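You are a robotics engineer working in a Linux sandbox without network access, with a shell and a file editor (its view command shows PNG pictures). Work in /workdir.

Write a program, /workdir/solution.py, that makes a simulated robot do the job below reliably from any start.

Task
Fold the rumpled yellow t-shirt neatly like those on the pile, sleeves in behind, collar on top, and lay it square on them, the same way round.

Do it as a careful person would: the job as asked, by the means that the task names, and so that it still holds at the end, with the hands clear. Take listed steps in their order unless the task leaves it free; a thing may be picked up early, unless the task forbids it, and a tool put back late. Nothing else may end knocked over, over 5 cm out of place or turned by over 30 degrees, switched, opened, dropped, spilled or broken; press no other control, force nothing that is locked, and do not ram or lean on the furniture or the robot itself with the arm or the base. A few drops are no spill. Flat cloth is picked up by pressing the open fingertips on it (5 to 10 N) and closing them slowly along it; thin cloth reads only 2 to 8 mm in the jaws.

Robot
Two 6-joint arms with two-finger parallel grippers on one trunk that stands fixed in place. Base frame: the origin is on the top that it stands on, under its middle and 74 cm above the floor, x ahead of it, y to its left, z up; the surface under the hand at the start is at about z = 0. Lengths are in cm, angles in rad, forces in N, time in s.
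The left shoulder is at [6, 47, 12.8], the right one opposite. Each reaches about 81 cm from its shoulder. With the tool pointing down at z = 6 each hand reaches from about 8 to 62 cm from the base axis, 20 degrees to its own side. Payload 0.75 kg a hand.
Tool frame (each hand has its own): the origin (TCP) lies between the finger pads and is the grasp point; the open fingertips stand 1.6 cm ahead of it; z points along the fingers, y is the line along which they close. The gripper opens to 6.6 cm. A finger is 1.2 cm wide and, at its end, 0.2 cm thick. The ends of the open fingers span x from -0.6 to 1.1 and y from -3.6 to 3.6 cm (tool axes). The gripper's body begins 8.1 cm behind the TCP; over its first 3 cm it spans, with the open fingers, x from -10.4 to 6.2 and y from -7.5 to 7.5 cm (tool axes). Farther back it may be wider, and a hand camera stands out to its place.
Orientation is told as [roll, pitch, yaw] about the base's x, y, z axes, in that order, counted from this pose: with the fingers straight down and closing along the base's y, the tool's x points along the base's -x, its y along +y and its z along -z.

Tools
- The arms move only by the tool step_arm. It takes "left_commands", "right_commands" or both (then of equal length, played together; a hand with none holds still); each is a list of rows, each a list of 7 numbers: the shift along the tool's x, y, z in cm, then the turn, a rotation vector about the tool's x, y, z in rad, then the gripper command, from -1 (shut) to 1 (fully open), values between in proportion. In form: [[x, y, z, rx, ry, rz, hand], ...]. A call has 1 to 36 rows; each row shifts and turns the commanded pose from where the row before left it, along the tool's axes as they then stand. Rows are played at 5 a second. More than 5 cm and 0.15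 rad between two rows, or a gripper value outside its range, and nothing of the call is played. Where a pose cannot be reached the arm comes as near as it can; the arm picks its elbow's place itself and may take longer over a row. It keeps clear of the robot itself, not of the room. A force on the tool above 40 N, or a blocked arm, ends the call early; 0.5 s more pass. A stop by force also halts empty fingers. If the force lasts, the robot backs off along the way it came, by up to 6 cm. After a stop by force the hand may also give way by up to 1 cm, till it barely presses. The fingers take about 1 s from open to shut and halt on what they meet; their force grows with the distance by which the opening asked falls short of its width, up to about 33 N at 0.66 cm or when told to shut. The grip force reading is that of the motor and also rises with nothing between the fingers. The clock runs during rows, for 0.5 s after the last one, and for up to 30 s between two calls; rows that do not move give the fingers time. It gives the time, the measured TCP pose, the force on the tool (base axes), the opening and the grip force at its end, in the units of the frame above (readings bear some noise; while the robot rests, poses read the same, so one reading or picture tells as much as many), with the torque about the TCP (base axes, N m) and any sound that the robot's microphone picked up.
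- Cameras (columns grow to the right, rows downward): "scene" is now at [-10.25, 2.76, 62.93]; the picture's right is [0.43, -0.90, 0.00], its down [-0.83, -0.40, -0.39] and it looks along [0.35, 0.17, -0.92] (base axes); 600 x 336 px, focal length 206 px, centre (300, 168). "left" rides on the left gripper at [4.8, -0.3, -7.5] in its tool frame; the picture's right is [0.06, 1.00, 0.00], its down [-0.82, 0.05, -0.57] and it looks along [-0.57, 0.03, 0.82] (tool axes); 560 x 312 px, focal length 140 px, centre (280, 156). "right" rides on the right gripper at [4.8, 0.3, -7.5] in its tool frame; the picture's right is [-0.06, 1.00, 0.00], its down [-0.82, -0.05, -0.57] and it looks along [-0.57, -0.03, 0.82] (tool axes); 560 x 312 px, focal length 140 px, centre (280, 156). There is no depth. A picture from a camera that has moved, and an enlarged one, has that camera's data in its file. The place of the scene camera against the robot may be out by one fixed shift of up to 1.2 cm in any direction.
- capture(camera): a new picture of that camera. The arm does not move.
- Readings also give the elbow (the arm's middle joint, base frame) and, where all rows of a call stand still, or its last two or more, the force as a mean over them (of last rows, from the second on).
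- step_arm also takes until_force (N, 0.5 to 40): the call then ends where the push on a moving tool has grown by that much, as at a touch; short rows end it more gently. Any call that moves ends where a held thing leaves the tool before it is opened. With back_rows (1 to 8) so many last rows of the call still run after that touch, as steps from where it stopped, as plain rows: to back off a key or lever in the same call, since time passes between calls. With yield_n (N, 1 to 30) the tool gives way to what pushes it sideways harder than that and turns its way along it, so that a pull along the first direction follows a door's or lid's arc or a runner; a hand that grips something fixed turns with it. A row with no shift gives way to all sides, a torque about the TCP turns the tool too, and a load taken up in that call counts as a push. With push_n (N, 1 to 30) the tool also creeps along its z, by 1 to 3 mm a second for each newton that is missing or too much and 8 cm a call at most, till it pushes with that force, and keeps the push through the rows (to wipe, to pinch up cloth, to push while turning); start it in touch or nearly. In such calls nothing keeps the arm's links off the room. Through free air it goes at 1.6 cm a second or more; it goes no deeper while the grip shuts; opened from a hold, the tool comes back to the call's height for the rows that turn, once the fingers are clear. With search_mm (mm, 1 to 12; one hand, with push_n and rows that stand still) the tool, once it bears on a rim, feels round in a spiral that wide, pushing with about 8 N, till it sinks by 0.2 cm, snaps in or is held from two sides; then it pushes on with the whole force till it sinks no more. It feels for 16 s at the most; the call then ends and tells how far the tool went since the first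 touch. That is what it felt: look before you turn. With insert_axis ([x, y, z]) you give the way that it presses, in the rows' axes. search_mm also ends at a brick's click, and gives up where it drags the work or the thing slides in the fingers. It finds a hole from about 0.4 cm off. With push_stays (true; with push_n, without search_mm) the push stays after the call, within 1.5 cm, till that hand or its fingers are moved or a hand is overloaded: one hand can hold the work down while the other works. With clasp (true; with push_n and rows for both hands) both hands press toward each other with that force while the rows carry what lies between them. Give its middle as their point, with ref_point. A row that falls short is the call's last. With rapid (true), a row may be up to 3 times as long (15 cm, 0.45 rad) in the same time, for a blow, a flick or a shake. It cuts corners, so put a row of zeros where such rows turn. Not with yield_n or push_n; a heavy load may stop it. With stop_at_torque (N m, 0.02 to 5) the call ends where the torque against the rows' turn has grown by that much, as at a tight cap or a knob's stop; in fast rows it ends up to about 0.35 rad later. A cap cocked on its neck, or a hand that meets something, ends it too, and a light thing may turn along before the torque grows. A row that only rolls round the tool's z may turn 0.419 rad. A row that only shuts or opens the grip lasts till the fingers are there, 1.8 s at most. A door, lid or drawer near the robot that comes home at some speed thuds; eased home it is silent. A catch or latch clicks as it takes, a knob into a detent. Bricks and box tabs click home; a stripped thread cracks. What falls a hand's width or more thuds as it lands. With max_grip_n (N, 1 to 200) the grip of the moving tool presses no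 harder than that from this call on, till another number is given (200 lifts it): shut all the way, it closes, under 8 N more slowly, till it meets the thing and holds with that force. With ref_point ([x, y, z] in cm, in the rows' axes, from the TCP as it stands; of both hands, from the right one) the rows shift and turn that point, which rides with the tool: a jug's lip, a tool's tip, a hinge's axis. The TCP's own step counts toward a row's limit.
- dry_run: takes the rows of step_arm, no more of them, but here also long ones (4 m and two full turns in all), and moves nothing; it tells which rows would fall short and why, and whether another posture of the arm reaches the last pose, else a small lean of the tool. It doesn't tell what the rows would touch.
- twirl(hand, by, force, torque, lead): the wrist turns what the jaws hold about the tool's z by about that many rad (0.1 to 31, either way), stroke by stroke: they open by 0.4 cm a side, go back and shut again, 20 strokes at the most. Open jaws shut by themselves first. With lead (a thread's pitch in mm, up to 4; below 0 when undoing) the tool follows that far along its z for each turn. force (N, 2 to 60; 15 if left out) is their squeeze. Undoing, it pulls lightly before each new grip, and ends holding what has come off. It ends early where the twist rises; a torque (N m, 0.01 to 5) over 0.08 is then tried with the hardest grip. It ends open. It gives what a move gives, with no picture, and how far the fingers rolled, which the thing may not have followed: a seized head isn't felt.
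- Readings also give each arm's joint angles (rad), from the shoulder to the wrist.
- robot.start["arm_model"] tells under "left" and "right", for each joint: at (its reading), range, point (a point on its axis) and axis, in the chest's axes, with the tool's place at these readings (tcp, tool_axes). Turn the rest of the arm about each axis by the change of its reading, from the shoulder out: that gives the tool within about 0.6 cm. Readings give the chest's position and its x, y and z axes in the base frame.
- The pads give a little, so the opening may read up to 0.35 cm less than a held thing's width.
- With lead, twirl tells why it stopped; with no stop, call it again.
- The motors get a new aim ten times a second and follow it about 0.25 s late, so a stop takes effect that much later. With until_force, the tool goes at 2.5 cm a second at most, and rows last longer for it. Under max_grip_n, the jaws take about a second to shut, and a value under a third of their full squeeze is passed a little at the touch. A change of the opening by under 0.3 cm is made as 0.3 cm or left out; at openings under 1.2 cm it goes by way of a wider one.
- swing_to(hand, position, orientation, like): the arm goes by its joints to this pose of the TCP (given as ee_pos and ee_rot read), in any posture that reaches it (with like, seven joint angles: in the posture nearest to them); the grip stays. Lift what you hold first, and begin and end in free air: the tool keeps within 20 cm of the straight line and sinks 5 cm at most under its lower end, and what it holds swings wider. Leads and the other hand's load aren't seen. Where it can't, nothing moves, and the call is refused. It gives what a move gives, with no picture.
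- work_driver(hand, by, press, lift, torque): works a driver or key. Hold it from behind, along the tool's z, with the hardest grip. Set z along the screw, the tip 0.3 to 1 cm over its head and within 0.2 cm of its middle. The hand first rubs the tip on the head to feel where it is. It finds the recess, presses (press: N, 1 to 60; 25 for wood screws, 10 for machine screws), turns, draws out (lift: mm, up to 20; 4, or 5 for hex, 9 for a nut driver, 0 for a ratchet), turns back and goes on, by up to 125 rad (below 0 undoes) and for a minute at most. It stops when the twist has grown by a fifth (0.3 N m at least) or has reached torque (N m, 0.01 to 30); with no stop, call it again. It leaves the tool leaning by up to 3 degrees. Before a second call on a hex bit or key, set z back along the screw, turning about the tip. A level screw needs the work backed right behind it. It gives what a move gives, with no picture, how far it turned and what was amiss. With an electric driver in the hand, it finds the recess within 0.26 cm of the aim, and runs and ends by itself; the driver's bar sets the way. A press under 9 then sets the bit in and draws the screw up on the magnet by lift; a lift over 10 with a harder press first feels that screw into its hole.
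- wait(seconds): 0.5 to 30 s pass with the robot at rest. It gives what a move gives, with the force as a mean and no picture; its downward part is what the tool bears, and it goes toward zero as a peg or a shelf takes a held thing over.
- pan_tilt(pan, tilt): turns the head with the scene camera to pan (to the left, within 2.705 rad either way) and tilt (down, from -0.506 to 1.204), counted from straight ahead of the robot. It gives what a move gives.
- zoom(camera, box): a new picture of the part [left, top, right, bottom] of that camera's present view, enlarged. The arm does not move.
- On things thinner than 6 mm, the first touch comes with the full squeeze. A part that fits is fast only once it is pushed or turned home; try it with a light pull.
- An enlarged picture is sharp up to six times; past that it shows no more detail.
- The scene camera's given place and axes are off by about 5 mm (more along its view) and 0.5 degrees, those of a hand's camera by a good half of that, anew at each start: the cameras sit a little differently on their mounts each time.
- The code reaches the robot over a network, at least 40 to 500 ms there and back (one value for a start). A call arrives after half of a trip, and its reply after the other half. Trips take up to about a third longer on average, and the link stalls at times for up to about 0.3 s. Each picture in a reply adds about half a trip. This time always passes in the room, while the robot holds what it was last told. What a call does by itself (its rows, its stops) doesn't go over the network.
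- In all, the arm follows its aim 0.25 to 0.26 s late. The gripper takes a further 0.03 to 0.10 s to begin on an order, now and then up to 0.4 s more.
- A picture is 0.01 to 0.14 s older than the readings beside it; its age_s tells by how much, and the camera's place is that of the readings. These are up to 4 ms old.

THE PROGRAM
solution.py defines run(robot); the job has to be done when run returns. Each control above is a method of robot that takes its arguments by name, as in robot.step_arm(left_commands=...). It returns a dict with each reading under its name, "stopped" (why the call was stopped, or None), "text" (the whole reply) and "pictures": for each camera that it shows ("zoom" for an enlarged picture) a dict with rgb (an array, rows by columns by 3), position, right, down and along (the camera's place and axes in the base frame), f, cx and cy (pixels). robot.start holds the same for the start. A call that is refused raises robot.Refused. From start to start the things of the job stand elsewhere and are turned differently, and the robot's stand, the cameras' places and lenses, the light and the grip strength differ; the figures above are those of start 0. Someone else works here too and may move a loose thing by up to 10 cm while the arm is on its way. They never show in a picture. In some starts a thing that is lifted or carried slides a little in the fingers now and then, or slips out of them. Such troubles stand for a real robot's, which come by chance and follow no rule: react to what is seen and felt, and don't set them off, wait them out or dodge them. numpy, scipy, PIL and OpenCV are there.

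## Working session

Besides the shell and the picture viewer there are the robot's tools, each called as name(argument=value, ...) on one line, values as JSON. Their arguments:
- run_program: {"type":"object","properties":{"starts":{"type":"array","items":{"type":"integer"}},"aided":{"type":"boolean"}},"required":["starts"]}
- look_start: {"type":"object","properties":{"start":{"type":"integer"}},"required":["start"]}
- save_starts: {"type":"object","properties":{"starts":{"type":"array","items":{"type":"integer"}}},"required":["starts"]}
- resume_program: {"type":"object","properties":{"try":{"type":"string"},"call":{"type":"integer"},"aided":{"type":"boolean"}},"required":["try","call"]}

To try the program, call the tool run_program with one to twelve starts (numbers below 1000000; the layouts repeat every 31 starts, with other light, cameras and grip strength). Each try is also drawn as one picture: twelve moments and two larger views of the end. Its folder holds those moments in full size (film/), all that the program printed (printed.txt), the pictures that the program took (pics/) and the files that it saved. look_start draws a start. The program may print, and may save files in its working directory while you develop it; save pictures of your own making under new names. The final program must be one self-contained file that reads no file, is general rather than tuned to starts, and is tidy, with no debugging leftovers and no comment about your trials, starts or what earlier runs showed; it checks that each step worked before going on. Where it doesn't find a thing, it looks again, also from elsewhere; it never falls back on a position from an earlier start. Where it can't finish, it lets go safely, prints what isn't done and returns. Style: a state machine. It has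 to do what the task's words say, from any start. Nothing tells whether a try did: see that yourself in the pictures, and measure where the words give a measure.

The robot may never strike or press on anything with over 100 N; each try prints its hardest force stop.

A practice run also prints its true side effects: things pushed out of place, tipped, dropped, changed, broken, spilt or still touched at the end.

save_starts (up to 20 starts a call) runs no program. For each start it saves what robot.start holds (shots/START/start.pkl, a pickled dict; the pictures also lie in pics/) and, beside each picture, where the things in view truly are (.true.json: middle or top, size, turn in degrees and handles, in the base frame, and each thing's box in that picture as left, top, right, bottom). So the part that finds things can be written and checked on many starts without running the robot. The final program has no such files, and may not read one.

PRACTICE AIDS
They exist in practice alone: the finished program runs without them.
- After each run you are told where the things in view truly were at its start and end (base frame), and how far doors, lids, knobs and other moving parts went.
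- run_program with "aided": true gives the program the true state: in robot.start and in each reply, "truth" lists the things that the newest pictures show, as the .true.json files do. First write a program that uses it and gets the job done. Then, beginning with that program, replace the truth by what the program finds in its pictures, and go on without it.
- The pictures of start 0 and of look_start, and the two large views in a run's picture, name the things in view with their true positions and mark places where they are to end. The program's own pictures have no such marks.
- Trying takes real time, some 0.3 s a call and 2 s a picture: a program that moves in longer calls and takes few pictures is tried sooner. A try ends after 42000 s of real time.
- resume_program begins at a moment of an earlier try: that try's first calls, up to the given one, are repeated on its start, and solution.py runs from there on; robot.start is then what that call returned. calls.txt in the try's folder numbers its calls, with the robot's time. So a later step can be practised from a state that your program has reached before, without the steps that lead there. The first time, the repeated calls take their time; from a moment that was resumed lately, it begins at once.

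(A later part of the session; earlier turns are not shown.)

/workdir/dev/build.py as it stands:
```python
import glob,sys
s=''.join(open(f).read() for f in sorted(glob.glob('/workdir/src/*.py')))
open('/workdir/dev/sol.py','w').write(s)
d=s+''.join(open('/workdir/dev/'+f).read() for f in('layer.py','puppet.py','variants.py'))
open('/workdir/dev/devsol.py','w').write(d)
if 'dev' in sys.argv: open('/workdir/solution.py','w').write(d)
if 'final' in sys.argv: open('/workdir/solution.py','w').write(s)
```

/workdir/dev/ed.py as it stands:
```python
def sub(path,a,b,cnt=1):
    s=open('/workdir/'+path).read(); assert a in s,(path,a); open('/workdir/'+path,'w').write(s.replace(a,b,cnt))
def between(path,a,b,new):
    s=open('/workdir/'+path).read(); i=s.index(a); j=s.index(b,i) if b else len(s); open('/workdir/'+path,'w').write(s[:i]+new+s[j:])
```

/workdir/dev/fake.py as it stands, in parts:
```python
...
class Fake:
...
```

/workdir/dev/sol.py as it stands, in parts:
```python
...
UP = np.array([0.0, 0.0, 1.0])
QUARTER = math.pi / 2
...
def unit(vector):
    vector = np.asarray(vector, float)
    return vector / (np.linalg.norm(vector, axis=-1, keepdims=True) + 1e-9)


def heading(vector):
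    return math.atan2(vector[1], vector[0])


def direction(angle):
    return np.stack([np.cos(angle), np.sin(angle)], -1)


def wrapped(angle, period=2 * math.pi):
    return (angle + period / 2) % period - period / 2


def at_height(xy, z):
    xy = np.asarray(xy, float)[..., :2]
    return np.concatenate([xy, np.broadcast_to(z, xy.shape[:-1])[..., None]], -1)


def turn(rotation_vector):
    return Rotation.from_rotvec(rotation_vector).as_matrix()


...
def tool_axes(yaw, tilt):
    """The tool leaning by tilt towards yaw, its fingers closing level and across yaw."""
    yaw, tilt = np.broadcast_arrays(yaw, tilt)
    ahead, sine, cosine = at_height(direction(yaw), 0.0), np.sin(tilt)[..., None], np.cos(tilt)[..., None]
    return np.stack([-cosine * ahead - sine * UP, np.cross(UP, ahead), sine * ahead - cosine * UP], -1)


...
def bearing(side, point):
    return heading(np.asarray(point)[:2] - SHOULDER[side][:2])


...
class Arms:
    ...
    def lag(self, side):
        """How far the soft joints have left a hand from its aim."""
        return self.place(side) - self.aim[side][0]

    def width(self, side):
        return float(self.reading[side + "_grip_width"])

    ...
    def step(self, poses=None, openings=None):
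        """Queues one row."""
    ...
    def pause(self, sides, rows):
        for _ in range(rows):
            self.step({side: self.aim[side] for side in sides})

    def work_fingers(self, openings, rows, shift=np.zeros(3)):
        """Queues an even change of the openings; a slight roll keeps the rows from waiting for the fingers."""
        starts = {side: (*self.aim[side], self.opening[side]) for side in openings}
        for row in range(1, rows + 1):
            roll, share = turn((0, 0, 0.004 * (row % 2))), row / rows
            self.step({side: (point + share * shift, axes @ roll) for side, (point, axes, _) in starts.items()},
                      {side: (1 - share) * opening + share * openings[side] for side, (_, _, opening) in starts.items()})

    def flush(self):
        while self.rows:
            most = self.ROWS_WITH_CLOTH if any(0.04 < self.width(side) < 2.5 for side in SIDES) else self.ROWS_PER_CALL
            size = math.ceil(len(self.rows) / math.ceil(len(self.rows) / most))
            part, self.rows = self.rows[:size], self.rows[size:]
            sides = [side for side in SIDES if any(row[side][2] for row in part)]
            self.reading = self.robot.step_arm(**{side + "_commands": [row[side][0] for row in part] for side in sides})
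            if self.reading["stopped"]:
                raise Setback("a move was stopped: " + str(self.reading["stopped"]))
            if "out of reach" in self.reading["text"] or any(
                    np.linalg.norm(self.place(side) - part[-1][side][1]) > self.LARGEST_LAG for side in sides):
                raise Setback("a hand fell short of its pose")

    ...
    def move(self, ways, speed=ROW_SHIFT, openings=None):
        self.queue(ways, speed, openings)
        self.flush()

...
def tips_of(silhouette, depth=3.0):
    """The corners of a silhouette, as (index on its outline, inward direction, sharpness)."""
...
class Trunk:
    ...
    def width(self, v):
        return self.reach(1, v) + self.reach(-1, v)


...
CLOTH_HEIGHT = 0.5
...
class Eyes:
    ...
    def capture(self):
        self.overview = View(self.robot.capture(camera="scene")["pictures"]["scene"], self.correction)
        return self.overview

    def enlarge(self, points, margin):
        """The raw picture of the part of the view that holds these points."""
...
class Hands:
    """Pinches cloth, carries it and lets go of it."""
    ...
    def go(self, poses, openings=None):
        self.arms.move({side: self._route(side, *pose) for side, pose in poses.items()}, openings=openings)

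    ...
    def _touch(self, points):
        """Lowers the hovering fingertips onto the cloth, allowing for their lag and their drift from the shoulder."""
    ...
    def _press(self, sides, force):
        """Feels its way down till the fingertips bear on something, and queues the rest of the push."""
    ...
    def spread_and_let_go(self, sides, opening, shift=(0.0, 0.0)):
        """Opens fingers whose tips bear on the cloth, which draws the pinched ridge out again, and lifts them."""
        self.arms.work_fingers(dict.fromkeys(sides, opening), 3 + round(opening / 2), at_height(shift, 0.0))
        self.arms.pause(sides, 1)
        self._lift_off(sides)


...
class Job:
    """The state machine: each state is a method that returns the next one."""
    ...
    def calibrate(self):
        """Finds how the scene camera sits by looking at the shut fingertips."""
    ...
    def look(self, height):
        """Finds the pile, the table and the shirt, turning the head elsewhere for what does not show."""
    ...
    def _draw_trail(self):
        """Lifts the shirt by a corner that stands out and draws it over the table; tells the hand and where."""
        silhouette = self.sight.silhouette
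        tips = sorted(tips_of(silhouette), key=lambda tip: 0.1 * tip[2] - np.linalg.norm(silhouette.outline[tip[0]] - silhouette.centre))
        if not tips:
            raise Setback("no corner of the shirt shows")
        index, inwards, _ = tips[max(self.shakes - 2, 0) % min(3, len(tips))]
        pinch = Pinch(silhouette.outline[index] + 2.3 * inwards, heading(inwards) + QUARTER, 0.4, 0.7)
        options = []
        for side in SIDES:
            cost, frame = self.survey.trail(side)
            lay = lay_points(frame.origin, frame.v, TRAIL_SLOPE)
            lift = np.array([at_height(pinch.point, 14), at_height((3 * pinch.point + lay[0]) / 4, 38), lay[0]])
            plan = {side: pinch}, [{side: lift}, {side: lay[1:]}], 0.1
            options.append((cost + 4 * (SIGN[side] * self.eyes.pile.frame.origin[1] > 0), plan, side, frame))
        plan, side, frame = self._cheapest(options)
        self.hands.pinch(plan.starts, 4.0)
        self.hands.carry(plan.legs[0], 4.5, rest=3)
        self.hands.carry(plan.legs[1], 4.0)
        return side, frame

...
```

```bash
cd /workdir && python - <<'E'
import sys; sys.path.insert(0,'dev')
from ed import *
sub('src/i_job.py','''        tips = sorted(tips_of(silhouette), key=lambda tip: 0.1 * tip[2] - np.linalg.norm(silhouette.outline[tip[0]] - silhouette.centre))
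''','''        radii = np.linalg.norm(silhouette.outline - silhouette.centre, axis=1)
        tips = sorted(tips_of(silhouette), key=lambda tip: -np.roll(radii, 20 - tip[0])[:41].mean())
''')
between('src/b_motion.py','    def work_fingers','    def flush','''    def work_fingers(self, openings, rows, shifts=None):
        """Queues an even change of the openings; a slight roll keeps the rows from waiting for the fingers."""
        starts = {side: (*self.aim[side], self.opening[side]) for side in openings}
        for row in range(1, rows + 1):
            roll, share = turn((0, 0, 0.004 * (row % 2))), row / rows
            self.step({side: (point + share * shifts[side] if shifts else point, axes @ roll)
                       for side, (point, axes, _) in starts.items()},
                      {side: (1 - share) * opening + share * openings[side] for side, (_, _, opening) in starts.items()})

''')
sub('src/g_hands.py','''3 + round(opening / 2), at_height(shift, 0.0))''','''3 + round(opening / 2), dict.fromkeys(sides, at_height(shift, 0.0)))''')
E
python dev/build.py && cat dev/sol.py > solution.py && cat >> solution.py <<'E'


import os, re, sys
np.set_printoptions(precision=1, suppress=True, linewidth=200)
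# roll, opening, slide before shutting, slide while shutting, force, place along the outline from the cuff
VAR = {25: (45, 4, 3.5, 1, 3, 5), 21: (35, 4.5, 3, 2, 3, 5), 19: (53, 4, 4, 0.5, 3, 5), 5: (3, 5.5, 0, 6, 9, 5), 9: (8, 5.5, 0, 5.5, 9, 5), 26: (22, 5, 1, 4, 5, 5),
       7: (45, 5, 3.5, 1, 3, 14), 29: (35, 5.5, 3, 2, 3, 14), 8: (53, 5, 4, 0.5, 3, 14), 28: (3, 6, 0, 6.5, 9, 14), 30: (8, 6, 0, 6, 9, 14), 27: (22, 6, 1, 4, 5, 14)}


def run(robot):
    no = int(re.findall(r'start(\d+)', os.getcwd())[-1]); roll, w, s1, s2, force, along = VAR[no]; roll = math.radians(roll)
    j = Job(robot); j.calibrate(); j.look(CLOTH_HEIGHT); S = j.sight.silhouette; O = S.outline; a, h = j.arms, j.hands; s = 'left'
    r = np.linalg.norm(O - S.centre, axis=1); k = min(tips_of(S), key=lambda t: -np.roll(r, 20 - t[0])[:41].mean())[0]
    k = max(((k + g * 4 * along) % len(O) for g in (1, -1)), key=lambda i: O[(k + (16 if (i - k) % len(O) < 80 else -16)) % len(O)] @ direction(heading(O[k] - S.centre) + QUARTER))
    t = unit(O[(k + 8) % len(O)] - O[k - 8]); d = np.array([-t[1], t[0]]); d *= np.sign(d @ (S.centre - O[k])); P = O[k]; D = at_height(d, 0.0)
    R = turn(roll * np.cross(D, UP)); y = R @ D
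    yaw = min((heading(d) + g * QUARTER for g in (1, -1)), key=lambda q: abs(wrapped(q - bearing(s, P))))
    M = at_height(P - 1.5 * d, 0.0) + (w / 2 + .15) * y; axes = R @ tool_axes(yaw, 0.0)
    ims = []; log = []
    def snap(tag):
        ims.append(robot.capture(camera=s)['pictures'][s]['rgb'][:, 124:436, ::-1]); ims.append(cv2.resize(j.eyes.enlarge(at_height(P, 2), 7)['rgb'][:, 132:468, ::-1], (312, 312)))
        log.append('%s e%s F%s W%.2f' % (tag, a.lag(s), np.array(a.reading[s + '_ft_force']), a.width(s)))
    try:
        h.go({s: (M + 2.6 * UP, axes)}, {s: w}); h._touch({s: M}); h._press([s], force); a.flush(); snap('down')
        if s1: a.move({s: [(a.aim[s][0] + s1 * D, None)]}, 1.0); snap('slid')
        a.work_fingers({s: 0.0}, 7, {s: s2 * D - w / 2 * y}); a.pause([s], 1); a.flush(); snap('shut')
        a.move({s: [(a.aim[s][0] + 6 * UP, None)]}, 1.5); snap('lifted')
    except Setback as e: log.append(str(e))
    open('log.txt', 'w').write(str(VAR[no]) + '\n' + '\n'.join(log) + '\n'); cv2.imwrite('strip.png', np.hstack(ims))
E
python - <<'E'
import numpy as np,sys
sys.path.insert(0,'/workdir/dev')
from sol import *
D=np.array([1.,0,0]); R=turn(.6*np.cross(D,UP)); print(R@D, R@tool_axes(1.57,0.)[:,2])
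E
mkdir -p runs/fake_start25 && cd runs/fake_start25 && python - <<'E'
import sys; sys.path.insert(0,'/workdir/dev'); sys.path.insert(0,'/workdir')
import fake, solution
solution.Job.calibrate=lambda j:(j.hands.go(solution.Hands.REST),)
solution.run(fake.Fake(25)); print(open('log.txt').read())
E
```

```text
[0.82533561 0.         0.56464247] [ 0.56464247  0.         -0.82533561]Traceback (most recent call last):
  File "<stdin>", line 4, in <module>
  File "/workdir/solution.py", line 1747, in run
    open('log.txt', 'w').write(str(VAR[no]) + '\n' + '\n'.join(log) + '\n'); cv2.imwrite('strip.png', np.hstack(ims))
                                                                                                      ~~~~~~~~~^^^^^
    return _nx.concatenate(arrs, 1, dtype=dtype, casting=casting)
           ~~~~~~~~~~~~~~~^^^^^^^^^^^^^^^^^^^^^^^^^^^^^^^^^^^^^^^
ValueError: all the input array dimensions except for the concatenation axis must match exactly, but along dimension 0, the array at index 0 has size 336 and the array at index 1 has size 312
```

```bash
cd /workdir && python - <<'E'
s=open('solution.py').read()
s=s.replace("ims.append(robot.capture(camera=s)['pictures'][s]['rgb'][:, 124:436, ::-1]);","ims.append(robot.capture(camera=s)['pictures'][s]['rgb'][:312, 124:436, ::-1]);")
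i=s.index("    k = max(((k + g * 4"); j=s.index("\n",i)
s=s[:i]+"    k0 = k; g = max((1, -1), key=lambda g: O[(k + 16 * g) % len(O)] @ direction(heading(O[k] - S.centre) + QUARTER)); k = (k + g * 4 * along) % len(O)"+s[j:]
s=s.replace("ims = []; log = []","ims = []; log = ['cuff %s P %s d %s' % (O[k0], P, d)]")
open('solution.py','w').write(s)
E
for s in 25 30; do mkdir -p runs/fake_start$s; (cd runs/fake_start$s && python - $s <<'E'
import sys; sys.path.insert(0,'/workdir/dev'); sys.path.insert(0,'/workdir')
import fake, solution
solution.Job.calibrate=lambda j:(j.hands.go(solution.Hands.REST),)
solution.run(fake.Fake(int(sys.argv[1]))); print(open('log.txt').read())
E
); done
```

```text
(45, 4, 3.5, 1, 3, 5)
cuff [17.8  5.8] P [18.  10.3] d [-1.  -0.3]
down e[0. 0. 0.] F[-0.1 -0.4  0.3] W4.00
slid e[0. 0. 0.] F[-0.1 -0.4  0.3] W4.00
shut e[0. 0. 0.] F[-0.1 -0.4  0.3] W0.30
lifted e[0. 0. 0.] F[-0.1 -0.4  0.3] W0.30

(8, 6, 0, 6, 9, 14)
cuff [16.7 -1.6] P [19.7 10.8] d [-1.  0.]
down e[-0.  0.  0.] F[-0.7 -0.5  0.1] W6.00
shut e[-0.  0.  0.] F[-0.7 -0.5  0.1] W0.30
lifted e[-0.  0.  0.] F[-0.7 -0.5  0.1] W0.30
```

run_program(starts=[25,21,19,5,9,26,7,29,8,28,30,27])

```text
start 25: the program ran to its end; ended at 29 s after 26 calls; force stops 0; side effects: shirt is still touched; picture: runs/016_start25/film.png
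truly, at the start (base frame, cm): yellow t-shirt middle [7.6, 15.0, 2.6], its own corners (two of the hem, then the upper outer ends) [[9.4, 14.5, 0.1], [5.4, 19.9, 0.1], [2.9, 23.2, 0.5], [14.9, 8.4, 0.1]], the middle of its top edge [6.3, 26.4, 0.1], 24% lying open; folded yellow t-shirt middle [24.6, -21.5, 5.2], turned -68.0 degrees; folded yellow t-shirt middle [25.0, -21.2, 3.1], turned -67.0 degrees; folded yellow t-shirt middle [24.7, -21.8, 1.0], turned -69.0 degrees; lunch box lid middle [47.7, 56.9, 6.7], turned to -0.0 degrees (shut 0.0, open 105.0); lunch box middle [48.0, 57.0, 2.2], turned -78.0 degrees; water bottle middle [48.0, -85.0, 10.7], turned -78.0 degrees
truly, at the end (base frame, cm): yellow t-shirt middle [7.5, 15.0, 2.7], its own corners (two of the hem, then the upper outer ends) [[9.4, 14.5, 0.1], [5.4, 19.9, 0.1], [2.9, 23.2, 0.5], [16.0, 8.7, 0.3]], the middle of its top edge [6.3, 26.4, 0.1], 23% lying open; folded yellow t-shirt middle [24.6, -21.5, 5.2], turned -68.0 degrees; folded yellow t-shirt middle [25.0, -21.2, 3.1], turned -67.0 degrees; folded yellow t-shirt middle [24.7, -21.8, 1.0], turned -69.0 degrees; lid middle [48.0, -85.0, 21.0], turned -78.0 degrees; water bottle middle [48.0, -85.0, 10.7], turned -78.0 degrees
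truly, parts that move: lunch box lid turns from 0 (shut) to 105 (open) degrees: -0 at the start, -0 to -0 on the way, -0 at the end

start 21: the program ran to its end; ended at 30 s after 26 calls; force stops 0; side effects: shirt is still touched; picture: runs/016_start21/film.png
truly, at the start (base frame, cm): yellow t-shirt middle [2.4, 16.9, 2.6], its own corners (two of the hem, then the upper outer ends) [[4.3, 16.5, 0.1], [0.1, 21.7, 0.1], [-2.5, 25.0, 0.5], [10.0, 10.5, 0.1]], the middle of its top edge [0.8, 28.3, 0.1], 24% lying open; water bottle middle [43.0, -75.0, 10.7], turned -78.0 degrees; lunch box lid middle [42.7, 66.9, 6.7], turned to -0.0 degrees (shut 0.0, open 105.0); folded yellow t-shirt middle [10.8, -20.8, 5.2], turned -74.0 degrees; lunch box middle [43.0, 67.0, 2.2], turned -78.0 degrees; folded yellow t-shirt middle [11.2, -20.1, 3.1], turned -73.0 degrees; folded yellow t-shirt middle [10.9, -20.6, 1.0], turned -75.0 degrees
truly, at the end (base frame, cm): yellow t-shirt middle [2.4, 16.8, 2.6], its own corners (two of the hem, then the upper outer ends) [[4.3, 16.5, 0.1], [0.1, 21.7, 0.1], [-2.5, 25.0, 0.5], [10.0, 10.7, 1.4]], the middle of its top edge [1.0, 28.2, 0.1], 24% lying open; lid middle [43.0, -75.0, 21.0], turned -78.0 degrees; folded yellow t-shirt middle [11.2, -20.1, 3.1], turned -73.0 degrees; water bottle middle [43.0, -75.0, 10.7], turned -78.0 degrees; folded yellow t-shirt middle [10.8, -20.8, 5.2], turned -74.0 degrees; folded yellow t-shirt middle [10.9, -20.6, 1.0], turned -75.0 degrees
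truly, parts that move: lunch box lid turns from 0 (shut) to 105 (open) degrees: -0 at the start, -0 to -0 on the way, -0 at the end

start 19: the program ran to its end; ended at 31 s after 26 calls; force stops 0; side effects: shirt is still touched; picture: runs/016_start19/film.png
truly, at the start (base frame, cm): yellow t-shirt middle [3.5, 21.2, 2.6], its own corners (two of the hem, then the upper outer ends) [[5.1, 20.1, 0.1], [3.2, 26.5, 0.1], [1.9, 30.5, 0.5], [8.1, 12.4, 0.1]], the middle of its top edge [6.3, 32.3, 0.1], 24% lying open; lunch box lid middle [42.7, 61.9, 6.7], turned to -0.0 degrees (shut 0.0, open 105.0); lunch box middle [43.0, 62.0, 2.2], turned -78.0 degrees; water bottle middle [43.0, -80.0, 10.7], turned -78.0 degrees; folded yellow t-shirt middle [5.6, -21.7, 5.2], turned -96.0 degrees
truly, at the end (base frame, cm): yellow t-shirt middle [3.3, 21.1, 2.8], its own corners (two of the hem, then the upper outer ends) [[5.1, 20.1, 0.1], [3.2, 26.5, 0.1], [2.0, 30.5, 0.5], [9.2, 12.4, 1.8]], the middle of its top edge [6.4, 32.2, 0.1], 23% lying open; lid middle [43.0, -80.0, 21.0], turned -78.0 degrees; folded yellow t-shirt middle [6.2, -21.7, 3.1], turned -95.0 degrees; folded yellow t-shirt middle [5.6, -21.7, 5.2], turned -96.0 degrees; folded yellow t-shirt middle [5.5, -22.5, 1.0], turned -97.0 degrees; water bottle middle [43.0, -80.0, 10.7], turned -78.0 degrees
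truly, parts that move: lunch box lid turns from 0 (shut) to 105 (open) degrees: -0 at the start, -0 to -0 on the way, -0 at the end

start 5: the program ran to its end; ended at 27 s after 23 calls; force stops 0; side effects: shirt is still touched; picture: runs/016_start5/film.png
truly, at the start (base frame, cm): yellow t-shirt middle [13.0, 19.6, 2.6], its own corners (two of the hem, then the upper outer ends) [[14.5, 18.4, 0.1], [13.2, 25.0, 0.1], [12.4, 29.1, 0.5], [16.8, 10.5, 0.1]], the middle of its top edge [16.9, 30.5, 0.1], 24% lying open; water bottle middle [53.0, -75.0, 10.7], turned -78.0 degrees; folded yellow t-shirt middle [22.7, -22.1, 5.2], turned -58.0 degrees; folded yellow t-shirt middle [22.8, -21.8, 3.1], turned -56.0 degrees; folded yellow t-shirt middle [22.7, -22.6, 1.0], turned -59.0 degrees; lunch box lid middle [52.7, 66.9, 6.7], turned to -0.0 degrees (shut 0.0, open 105.0); lunch box middle [53.0, 67.0, 2.2], turned -78.0 degrees
truly, at the end (base frame, cm): yellow t-shirt middle [12.7, 19.8, 2.7], its own corners (two of the hem, then the upper outer ends) [[14.2, 18.6, 0.1], [13.1, 25.2, 0.1], [12.4, 29.3, 0.5], [17.1, 10.1, 1.3]], the middle of its top edge [17.0, 30.1, 0.1], 23% lying open; folded yellow t-shirt middle [22.7, -22.1, 5.2], turned -58.0 degrees; lid middle [53.0, -75.0, 21.0], turned -78.0 degrees; folded yellow t-shirt middle [22.8, -21.8, 3.1], turned -56.0 degrees; folded yellow t-shirt middle [22.7, -22.6, 1.0], turned -59.0 degrees; water bottle middle [53.0, -75.0, 10.7], turned -78.0 degrees
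truly, parts that move: lunch box lid turns from 0 (shut) to 105 (open) degrees: -0 at the start, -0 to -0 on the way, -0 at the end

start 9: the program ran to its end; ended at 23 s after 23 calls; force stops 0; side effects: shirt is still touched; picture: runs/016_start9/film.png
truly, at the start (base frame, cm): yellow t-shirt middle [12.2, 20.8, 2.6], its own corners (two of the hem, then the upper outer ends) [[13.9, 20.0, 0.1], [11.0, 26.0, 0.1], [9.2, 29.8, 0.5], [18.1, 12.9, 0.1]], the middle of its top edge [13.2, 32.3, 0.1], 24% lying open; folded yellow t-shirt middle [26.7, -23.2, 5.2], turned -73.0 degrees; lunch box lid middle [52.7, 61.9, 6.7], turned to -0.0 degrees (shut 0.0, open 105.0); folded yellow t-shirt middle [27.1, -22.5, 3.1], turned -72.0 degrees; folded yellow t-shirt middle [26.8, -23.0, 1.0], turned -75.0 degrees; lunch box middle [53.0, 62.0, 2.2], turned -78.0 degrees; water bottle middle [53.0, -80.0, 10.7], turned -78.0 degrees
truly, at the end (base frame, cm): yellow t-shirt middle [12.1, 20.8, 2.6], its own corners (two of the hem, then the upper outer ends) [[13.9, 20.0, 0.1], [11.0, 26.1, 0.1], [9.2, 29.9, 0.5], [17.8, 12.1, 0.4]], the middle of its top edge [13.4, 32.0, 0.1], 23% lying open; folded yellow t-shirt middle [26.7, -23.2, 5.2], turned -73.0 degrees; folded yellow t-shirt middle [27.1, -22.5, 3.1], turned -72.0 degrees; folded yellow t-shirt middle [26.8, -23.0, 1.0], turned -75.0 degrees; lid middle [53.0, -80.0, 21.0], turned -78.0 degrees; water bottle middle [53.0, -80.0, 10.7], turned -78.0 degrees
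truly, parts that move: lunch box lid turns from 0 (shut) to 105 (open) degrees: -0 at the start, -0 to -0 on the way, -0 at the end

start 26: the program ran to its end; ended at 28 s after 26 calls; force stops 0; side effects: shirt is still touched; picture: runs/016_start26/film.png
truly, at the start (base frame, cm): yellow t-shirt middle [10.3, 15.9, 2.6], its own corners (two of the hem, then the upper outer ends) [[12.0, 15.3, 0.1], [8.5, 21.0, 0.1], [6.3, 24.5, 0.5], [17.0, 8.7, 0.1]], the middle of its top edge [10.0, 27.4, 0.1], 24% lying open; lunch box lid middle [47.7, 56.9, 6.7], turned to -0.0 degrees (shut 0.0, open 105.0); lunch box middle [48.0, 57.0, 2.2], turned -78.0 degrees; water bottle middle [48.0, -85.0, 10.7], turned -78.0 degrees; folded yellow t-shirt middle [10.7, -20.7, 5.2], turned -60.0 degrees; folded yellow t-shirt middle [10.8, -20.4, 3.1], turned -59.0 degrees; folded yellow t-shirt middle [10.7, -21.2, 1.0], turned -61.0 degrees
truly, at the end (base frame, cm): yellow t-shirt middle [10.2, 15.9, 2.6], its own corners (two of the hem, then the upper outer ends) [[12.0, 15.3, 0.1], [8.5, 21.0, 0.1], [6.3, 24.5, 0.5], [16.8, 8.1, 0.4]], the middle of its top edge [10.0, 27.3, 0.1], 23% lying open; folded yellow t-shirt middle [10.8, -20.4, 3.1], turned -59.0 degrees; folded yellow t-shirt middle [10.7, -20.7, 5.2], turned -60.0 degrees; folded yellow t-shirt middle [10.7, -21.2, 1.0], turned -61.0 degrees; lid middle [48.0, -85.0, 21.0], turned -78.0 degrees; water bottle middle [48.0, -85.0, 10.7], turned -78.0 degrees
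truly, parts that move: lunch box lid turns from 0 (shut) to 105 (open) degrees: -0 at the start, -0 to -0 on the way, -0 at the end

start 7: the program ran to its end; ended at 30 s after 26 calls; force stops 0; side effects: shirt is still touched; picture: runs/016_start7/film.png
truly, at the start (base frame, cm): yellow t-shirt middle [12.4, 14.7, 2.6], its own corners (two of the hem, then the upper outer ends) [[14.2, 14.4, 0.1], [9.9, 19.5, 0.1], [7.2, 22.7, 0.5], [20.1, 8.6, 0.1]], the middle of its top edge [10.4, 26.1, 0.1], 24% lying open; water bottle middle [48.0, -75.0, 10.7], turned -78.0 degrees; lunch box lid middle [47.7, 66.9, 6.7], turned to -0.0 degrees (shut 0.0, open 105.0); folded yellow t-shirt middle [10.9, -20.9, 5.2], turned -122.0 degrees; folded yellow t-shirt middle [11.4, -20.3, 3.1], turned -121.0 degrees; folded yellow t-shirt middle [10.6, -20.6, 1.0], turned -124.0 degrees; lunch box middle [48.0, 67.0, 2.2], turned -78.0 degrees
truly, at the end (base frame, cm): yellow t-shirt middle [12.0, 14.8, 2.7], its own corners (two of the hem, then the upper outer ends) [[14.2, 14.4, 0.1], [9.5, 19.5, 0.1], [6.7, 22.7, 0.5], [21.2, 9.9, 0.1]], the middle of its top edge [10.3, 26.5, 0.3], 24% lying open; lid middle [48.0, -75.0, 21.0], turned -78.0 degrees; water bottle middle [48.0, -75.0, 10.7], turned -78.0 degrees; folded yellow t-shirt middle [10.9, -20.9, 5.2], turned -122.0 degrees; folded yellow t-shirt middle [11.4, -20.3, 3.1], turned -121.0 degrees; folded yellow t-shirt middle [10.6, -20.6, 1.0], turned -124.0 degrees
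truly, parts that move: lunch box lid turns from 0 (shut) to 105 (open) degrees: -0 at the start, -0 to -0 on the way, -0 at the end

start 29: the program ran to its end; ended at 32 s after 28 calls; force stops 0; side effects: shirt is still touched; picture: runs/016_start29/film.png
truly, at the start (base frame, cm): yellow t-shirt middle [10.1, 14.0, 2.6], its own corners (two of the hem, then the upper outer ends) [[11.8, 13.0, 0.1], [9.4, 19.3, 0.1], [7.9, 23.2, 0.5], [15.4, 5.6, 0.1]], the middle of its top edge [12.0, 25.3, 0.1], 24% lying open; lunch box lid middle [47.7, 56.9, 6.7], turned to -0.0 degrees (shut 0.0, open 105.0); lunch box middle [48.0, 57.0, 2.2], turned -78.0 degrees; water bottle middle [48.0, -85.0, 10.7], turned -78.0 degrees; folded yellow t-shirt middle [6.2, -21.8, 5.2], turned -89.0 degrees
truly, at the end (base frame, cm): yellow t-shirt middle [9.3, 14.0, 2.8], its own corners (two of the hem, then the upper outer ends) [[11.8, 13.0, 0.1], [8.6, 19.4, 0.1], [7.0, 23.3, 0.6], [16.3, 6.3, 0.1]], the middle of its top edge [11.8, 25.3, 0.6], 23% lying open; folded yellow t-shirt middle [7.0, -21.2, 3.1], turned -88.0 degrees; folded yellow t-shirt middle [6.2, -21.8, 5.2], turned -89.0 degrees; folded yellow t-shirt middle [6.2, -22.0, 1.0], turned -91.0 degrees; lid middle [48.0, -85.0, 21.0], turned -78.0 degrees; water bottle middle [48.0, -85.0, 10.7], turned -78.0 degrees
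truly, parts that move: lunch box lid turns from 0 (shut) to 105 (open) degrees: -0 at the start, -0 to -0 on the way, -0 at the end

start 8: the program ran to its end; ended at 23 s after 26 calls; force stops 0; side effects: shirt is still touched; picture: runs/016_start8/film.png
truly, at the start (base frame, cm): yellow t-shirt middle [10.9, 16.4, 2.6], its own corners (two of the hem, then the upper outer ends) [[12.5, 15.4, 0.1], [10.3, 21.7, 0.1], [8.8, 25.6, 0.5], [16.0, 7.9, 0.1]], the middle of its top edge [13.0, 27.7, 0.1], 24% lying open; lunch box lid middle [47.7, 56.9, 6.7], turned to -0.0 degrees (shut 0.0, open 105.0); folded yellow t-shirt middle [23.0, -24.3, 5.2], turned -114.0 degrees; folded yellow t-shirt middle [23.5, -23.9, 3.1], turned -113.0 degrees; lunch box middle [48.0, 57.0, 2.2], turned -78.0 degrees; folded yellow t-shirt middle [22.7, -24.0, 1.0], turned -115.0 degrees; water bottle middle [48.0, -85.0, 10.7], turned -78.0 degrees
truly, at the end (base frame, cm): yellow t-shirt middle [10.6, 16.5, 2.8], its own corners (two of the hem, then the upper outer ends) [[12.6, 15.5, 0.1], [9.9, 21.8, 0.1], [8.5, 25.7, 0.6], [17.5, 9.2, 0.1]], the middle of its top edge [13.5, 27.5, 0.4], 24% lying open; folded yellow t-shirt middle [23.0, -24.3, 5.2], turned -114.0 degrees; folded yellow t-shirt middle [23.5, -23.9, 3.1], turned -113.0 degrees; folded yellow t-shirt middle [22.7, -24.0, 1.0], turned -115.0 degrees; lid middle [48.0, -85.0, 21.0], turned -78.0 degrees; water bottle middle [48.0, -85.0, 10.7], turned -78.0 degrees
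truly, parts that move: lunch box lid turns from 0 (shut) to 105 (open) degrees: -0 at the start, -0 to -0 on the way, -0 at the end

start 28: the program ran to its end; ended at 23 s after 23 calls; force stops 0; side effects: shirt is still touched; picture: runs/016_start28/film.png
truly, at the start (base frame, cm): yellow t-shirt middle [12.3, 13.6, 2.6], its own corners (two of the hem, then the upper outer ends) [[13.9, 12.4, 0.1], [12.2, 18.9, 0.1], [11.1, 23.0, 0.5], [16.6, 4.6, 0.1]], the middle of its top edge [15.5, 24.6, 0.1], 24% lying open; lid middle [48.0, -80.0, 21.0], turned -78.0 degrees; lunch box lid middle [47.7, 61.9, 6.7], turned to -0.0 degrees (shut 0.0, open 105.0); water bottle middle [48.0, -80.0, 10.7], turned -78.0 degrees; folded yellow t-shirt middle [21.9, -14.8, 5.2], turned -65.0 degrees; lunch box middle [48.0, 62.0, 2.2], turned -78.0 degrees; folded yellow t-shirt middle [22.1, -14.6, 3.1], turned -63.0 degrees; folded yellow t-shirt middle [21.9, -15.3, 1.0], turned -66.0 degrees
truly, at the end (base frame, cm): yellow t-shirt middle [10.5, 13.8, 2.5], its own corners (two of the hem, then the upper outer ends) [[13.0, 12.0, 0.1], [10.0, 19.2, 0.1], [8.9, 23.3, 0.6], [17.3, 5.7, 0.1]], the middle of its top edge [14.5, 25.3, 0.2], 23% lying open; folded yellow t-shirt middle [22.1, -14.6, 3.1], turned -63.0 degrees; folded yellow t-shirt middle [21.9, -14.8, 5.2], turned -65.0 degrees; folded yellow t-shirt middle [21.9, -15.3, 1.0], turned -66.0 degrees; lid middle [48.0, -80.0, 21.0], turned -78.0 degrees; water bottle middle [48.0, -80.0, 10.7], turned -78.0 degrees
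truly, parts that move: lunch box lid turns from 0 (shut) to 105 (open) degrees: -0 at the start, -0 to -0 on the way, -0 at the end

start 30: the program ran to its end; ended at 30 s after 23 calls; force stops 0; side effects: shirt is still touched; picture: runs/016_start30/film.png
truly, at the start (base frame, cm): yellow t-shirt middle [12.1, 11.6, 2.6], its own corners (two of the hem, then the upper outer ends) [[13.5, 10.4, 0.1], [12.4, 17.0, 0.1], [11.7, 21.1, 0.5], [15.5, 2.4, 0.1]], the middle of its top edge [16.3, 22.4, 0.1], 24% lying open; water bottle middle [48.0, -80.0, 10.7], turned -78.0 degrees; folded yellow t-shirt middle [20.6, -18.9, 5.2], turned -120.0 degrees; folded yellow t-shirt middle [21.1, -18.3, 3.1], turned -119.0 degrees; lunch box lid middle [47.7, 61.9, 6.7], turned to -0.0 degrees (shut 0.0, open 105.0); folded yellow t-shirt middle [20.3, -18.6, 1.0], turned -122.0 degrees; lunch box middle [48.0, 62.0, 2.2], turned -78.0 degrees
truly, at the end (base frame, cm): yellow t-shirt middle [10.6, 11.9, 2.6], its own corners (two of the hem, then the upper outer ends) [[13.2, 10.1, 0.1], [10.2, 17.2, 0.1], [9.1, 21.3, 0.6], [16.8, 3.2, 0.1]], the middle of its top edge [14.6, 22.8, 0.7], 23% lying open; folded yellow t-shirt middle [21.1, -18.3, 3.1], turned -119.0 degrees; folded yellow t-shirt middle [20.6, -18.9, 5.2], turned -120.0 degrees; folded yellow t-shirt middle [20.3, -18.6, 1.0], turned -122.0 degrees; lid middle [48.0, -80.0, 21.0], turned -78.0 degrees; water bottle middle [48.0, -80.0, 10.7], turned -78.0 degrees
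truly, parts that move: lunch box lid turns from 0 (shut) to 105 (open) degrees: -0 at the start, -0 to -0 on the way, -0 at the end

start 27: the program ran to its end; ended at 33 s after 26 calls; force stops 0; side effects: shirt is still touched; picture: runs/016_start27/film.png
truly, at the start (base frame, cm): yellow t-shirt middle [16.4, 12.3, 2.6], its own corners (two of the hem, then the upper outer ends) [[18.3, 11.9, 0.1], [14.1, 17.1, 0.1], [11.5, 20.4, 0.5], [24.0, 5.9, 0.1]], the middle of its top edge [14.8, 23.7, 0.1], 24% lying open; folded yellow t-shirt middle [17.5, -22.7, 5.2], turned -97.0 degrees; folded yellow t-shirt middle [18.1, -22.8, 3.1], turned -96.0 degrees; lunch box lid middle [52.7, 51.9, 6.7], turned to -0.0 degrees (shut 0.0, open 105.0); folded yellow t-shirt middle [17.4, -23.5, 1.0], turned -99.0 degrees; lunch box middle [53.0, 52.0, 2.2], turned -78.0 degrees
truly, at the end (base frame, cm): yellow t-shirt middle [15.8, 12.4, 2.6], its own corners (two of the hem, then the upper outer ends) [[17.9, 12.0, 0.1], [13.1, 17.1, 0.1], [10.3, 20.2, 0.6], [24.7, 7.2, 0.1]], the middle of its top edge [14.3, 24.2, 0.3], 24% lying open; folded yellow t-shirt middle [17.5, -22.7, 5.2], turned -97.0 degrees; folded yellow t-shirt middle [18.1, -22.8, 3.1], turned -96.0 degrees; folded yellow t-shirt middle [17.4, -23.5, 1.0], turned -99.0 degrees
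truly, parts that move: lunch box lid turns from 0 (shut) to 105 (open) degrees: -0 at the start, -0 to -0 on the way, -0 at the end
```

```bash
cd /workdir; ls runs | tail -30; for s in 25 21 19 5 9 26; do echo == $s; cat runs/016_start$s/log.txt | tail -20; done
```

```text
015_start24
015_start25
015_start30
015_start4
015_start5
015_start9
016_start19
016_start21
016_start25
016_start26
016_start27
016_start28
016_start29
016_start30
016_start5
016_start7
016_start8
016_start9
fake_start0
fake_start1
fake_start10
fake_start13
fake_start18
fake_start19
fake_start2
fake_start23
fake_start25
fake_start28
fake_start30
fake_start5
== 25
(45, 4, 3.5, 1, 3, 5)
cuff [18.   6.5] P [18.2 11.1] d [-1.  -0.3]
down e[ 1.  -0.1  1.5] F[ 5.8  3.6 22.4] W3.85
slid e[4.4 0.8 1.5] F[17.5 12.1 29.6] W3.89
shut e[3.9 0.3 1.6] F[14.6 10.1 26.5] W0.00
lifted e[-0.1  0.4 -0.9] F[ 0.3 -0.3 -5. ] W0.00
== 21
(35, 4.5, 3, 2, 3, 5)
cuff [13.4  8.8] P [13.3 13.4] d [-0.9 -0.3]
down e[0.7 0.1 0.3] F[2.  0.9 8.5] W4.48
slid e[1.7 0.1 0.4] F[8.2 2.  8.8] W4.54
shut e[ 0.6 -0.1  0.4] F[ 1.1  1.6 10.9] W0.16
lifted e[ 0.2  0.6 -1.1] F[ 0.7  0.8 -5.9] W0.16
== 19
(53, 4, 4, 0.5, 3, 5)
cuff [10.5  9.7] P [11.8 14. ] d [-1.   0.1]
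down e[ 0.8  0.  -0. ] F[ 3.7 -1.9  6. ] W3.96
slid e[ 2.6  0.1 -0.1] F[19.8 -2.2 12. ] W3.99
shut e[-0.   0.4  0.6] F[-6.6 12.1 17.9] W0.28
lifted e[ 0.1  0.6 -1.1] F[-1.1  0.8 -5.8] W0.28
== 5
(3, 5.5, 0, 6, 9, 5)
cuff [19.3  7.5] P [21.1 11.7] d [-1.   0.1]
down e[0.8 0.  0.4] F[ 1.5  0.3 12.1] W5.53
shut e[ 1.6 -0.3  0.6] F[ 5.3 -4.7 13. ] W0.66
lifted e[ 0.5  0.7 -1. ] F[ 0.8 -0.4 -4.7] W0.32
== 9
(8, 5.5, 0, 5.5, 9, 5)
cuff [20.7 10.5] P [22.  14.9] d [-1. -0.]
down e[0.8 0.1 0.4] F[ 2.8 -1.7 11.1] W5.44
shut e[ 1.6 -0.2  0.8] F[ 5.7 -1.  17.7] W0.22
lifted e[ 0.3  0.7 -1. ] F[ 0.3  2.1 -5.3] W0.20
== 26
(22, 5, 1, 4, 5, 5)
cuff [20.   6.3] P [20.6 10.9] d [-1.  -0.2]
down e[0.7 0.  0.5] F[ 1.1  3.1 16. ] W4.95
slid e[1.7 0.2 0.5] F[ 6.7  0.3 14.6] W4.98
shut e[ 1.5 -0.3  0.7] F[ 5.7 -1.  13.6] W0.18
lifted e[ 0.2  0.6 -1.2] F[ 0.5  0.3 -5.1] W0.18
```

```bash
cd /workdir; wc -l src/*
```

```text
  167 src/a_geometry.py
  129 src/b_motion.py
  116 src/c_vision.py
  127 src/d_pattern.py
  248 src/e_room.py
  157 src/f_plan.py
  133 src/g_hands.py
  196 src/h_survey.py
  445 src/i_job.py
 1718 total
```

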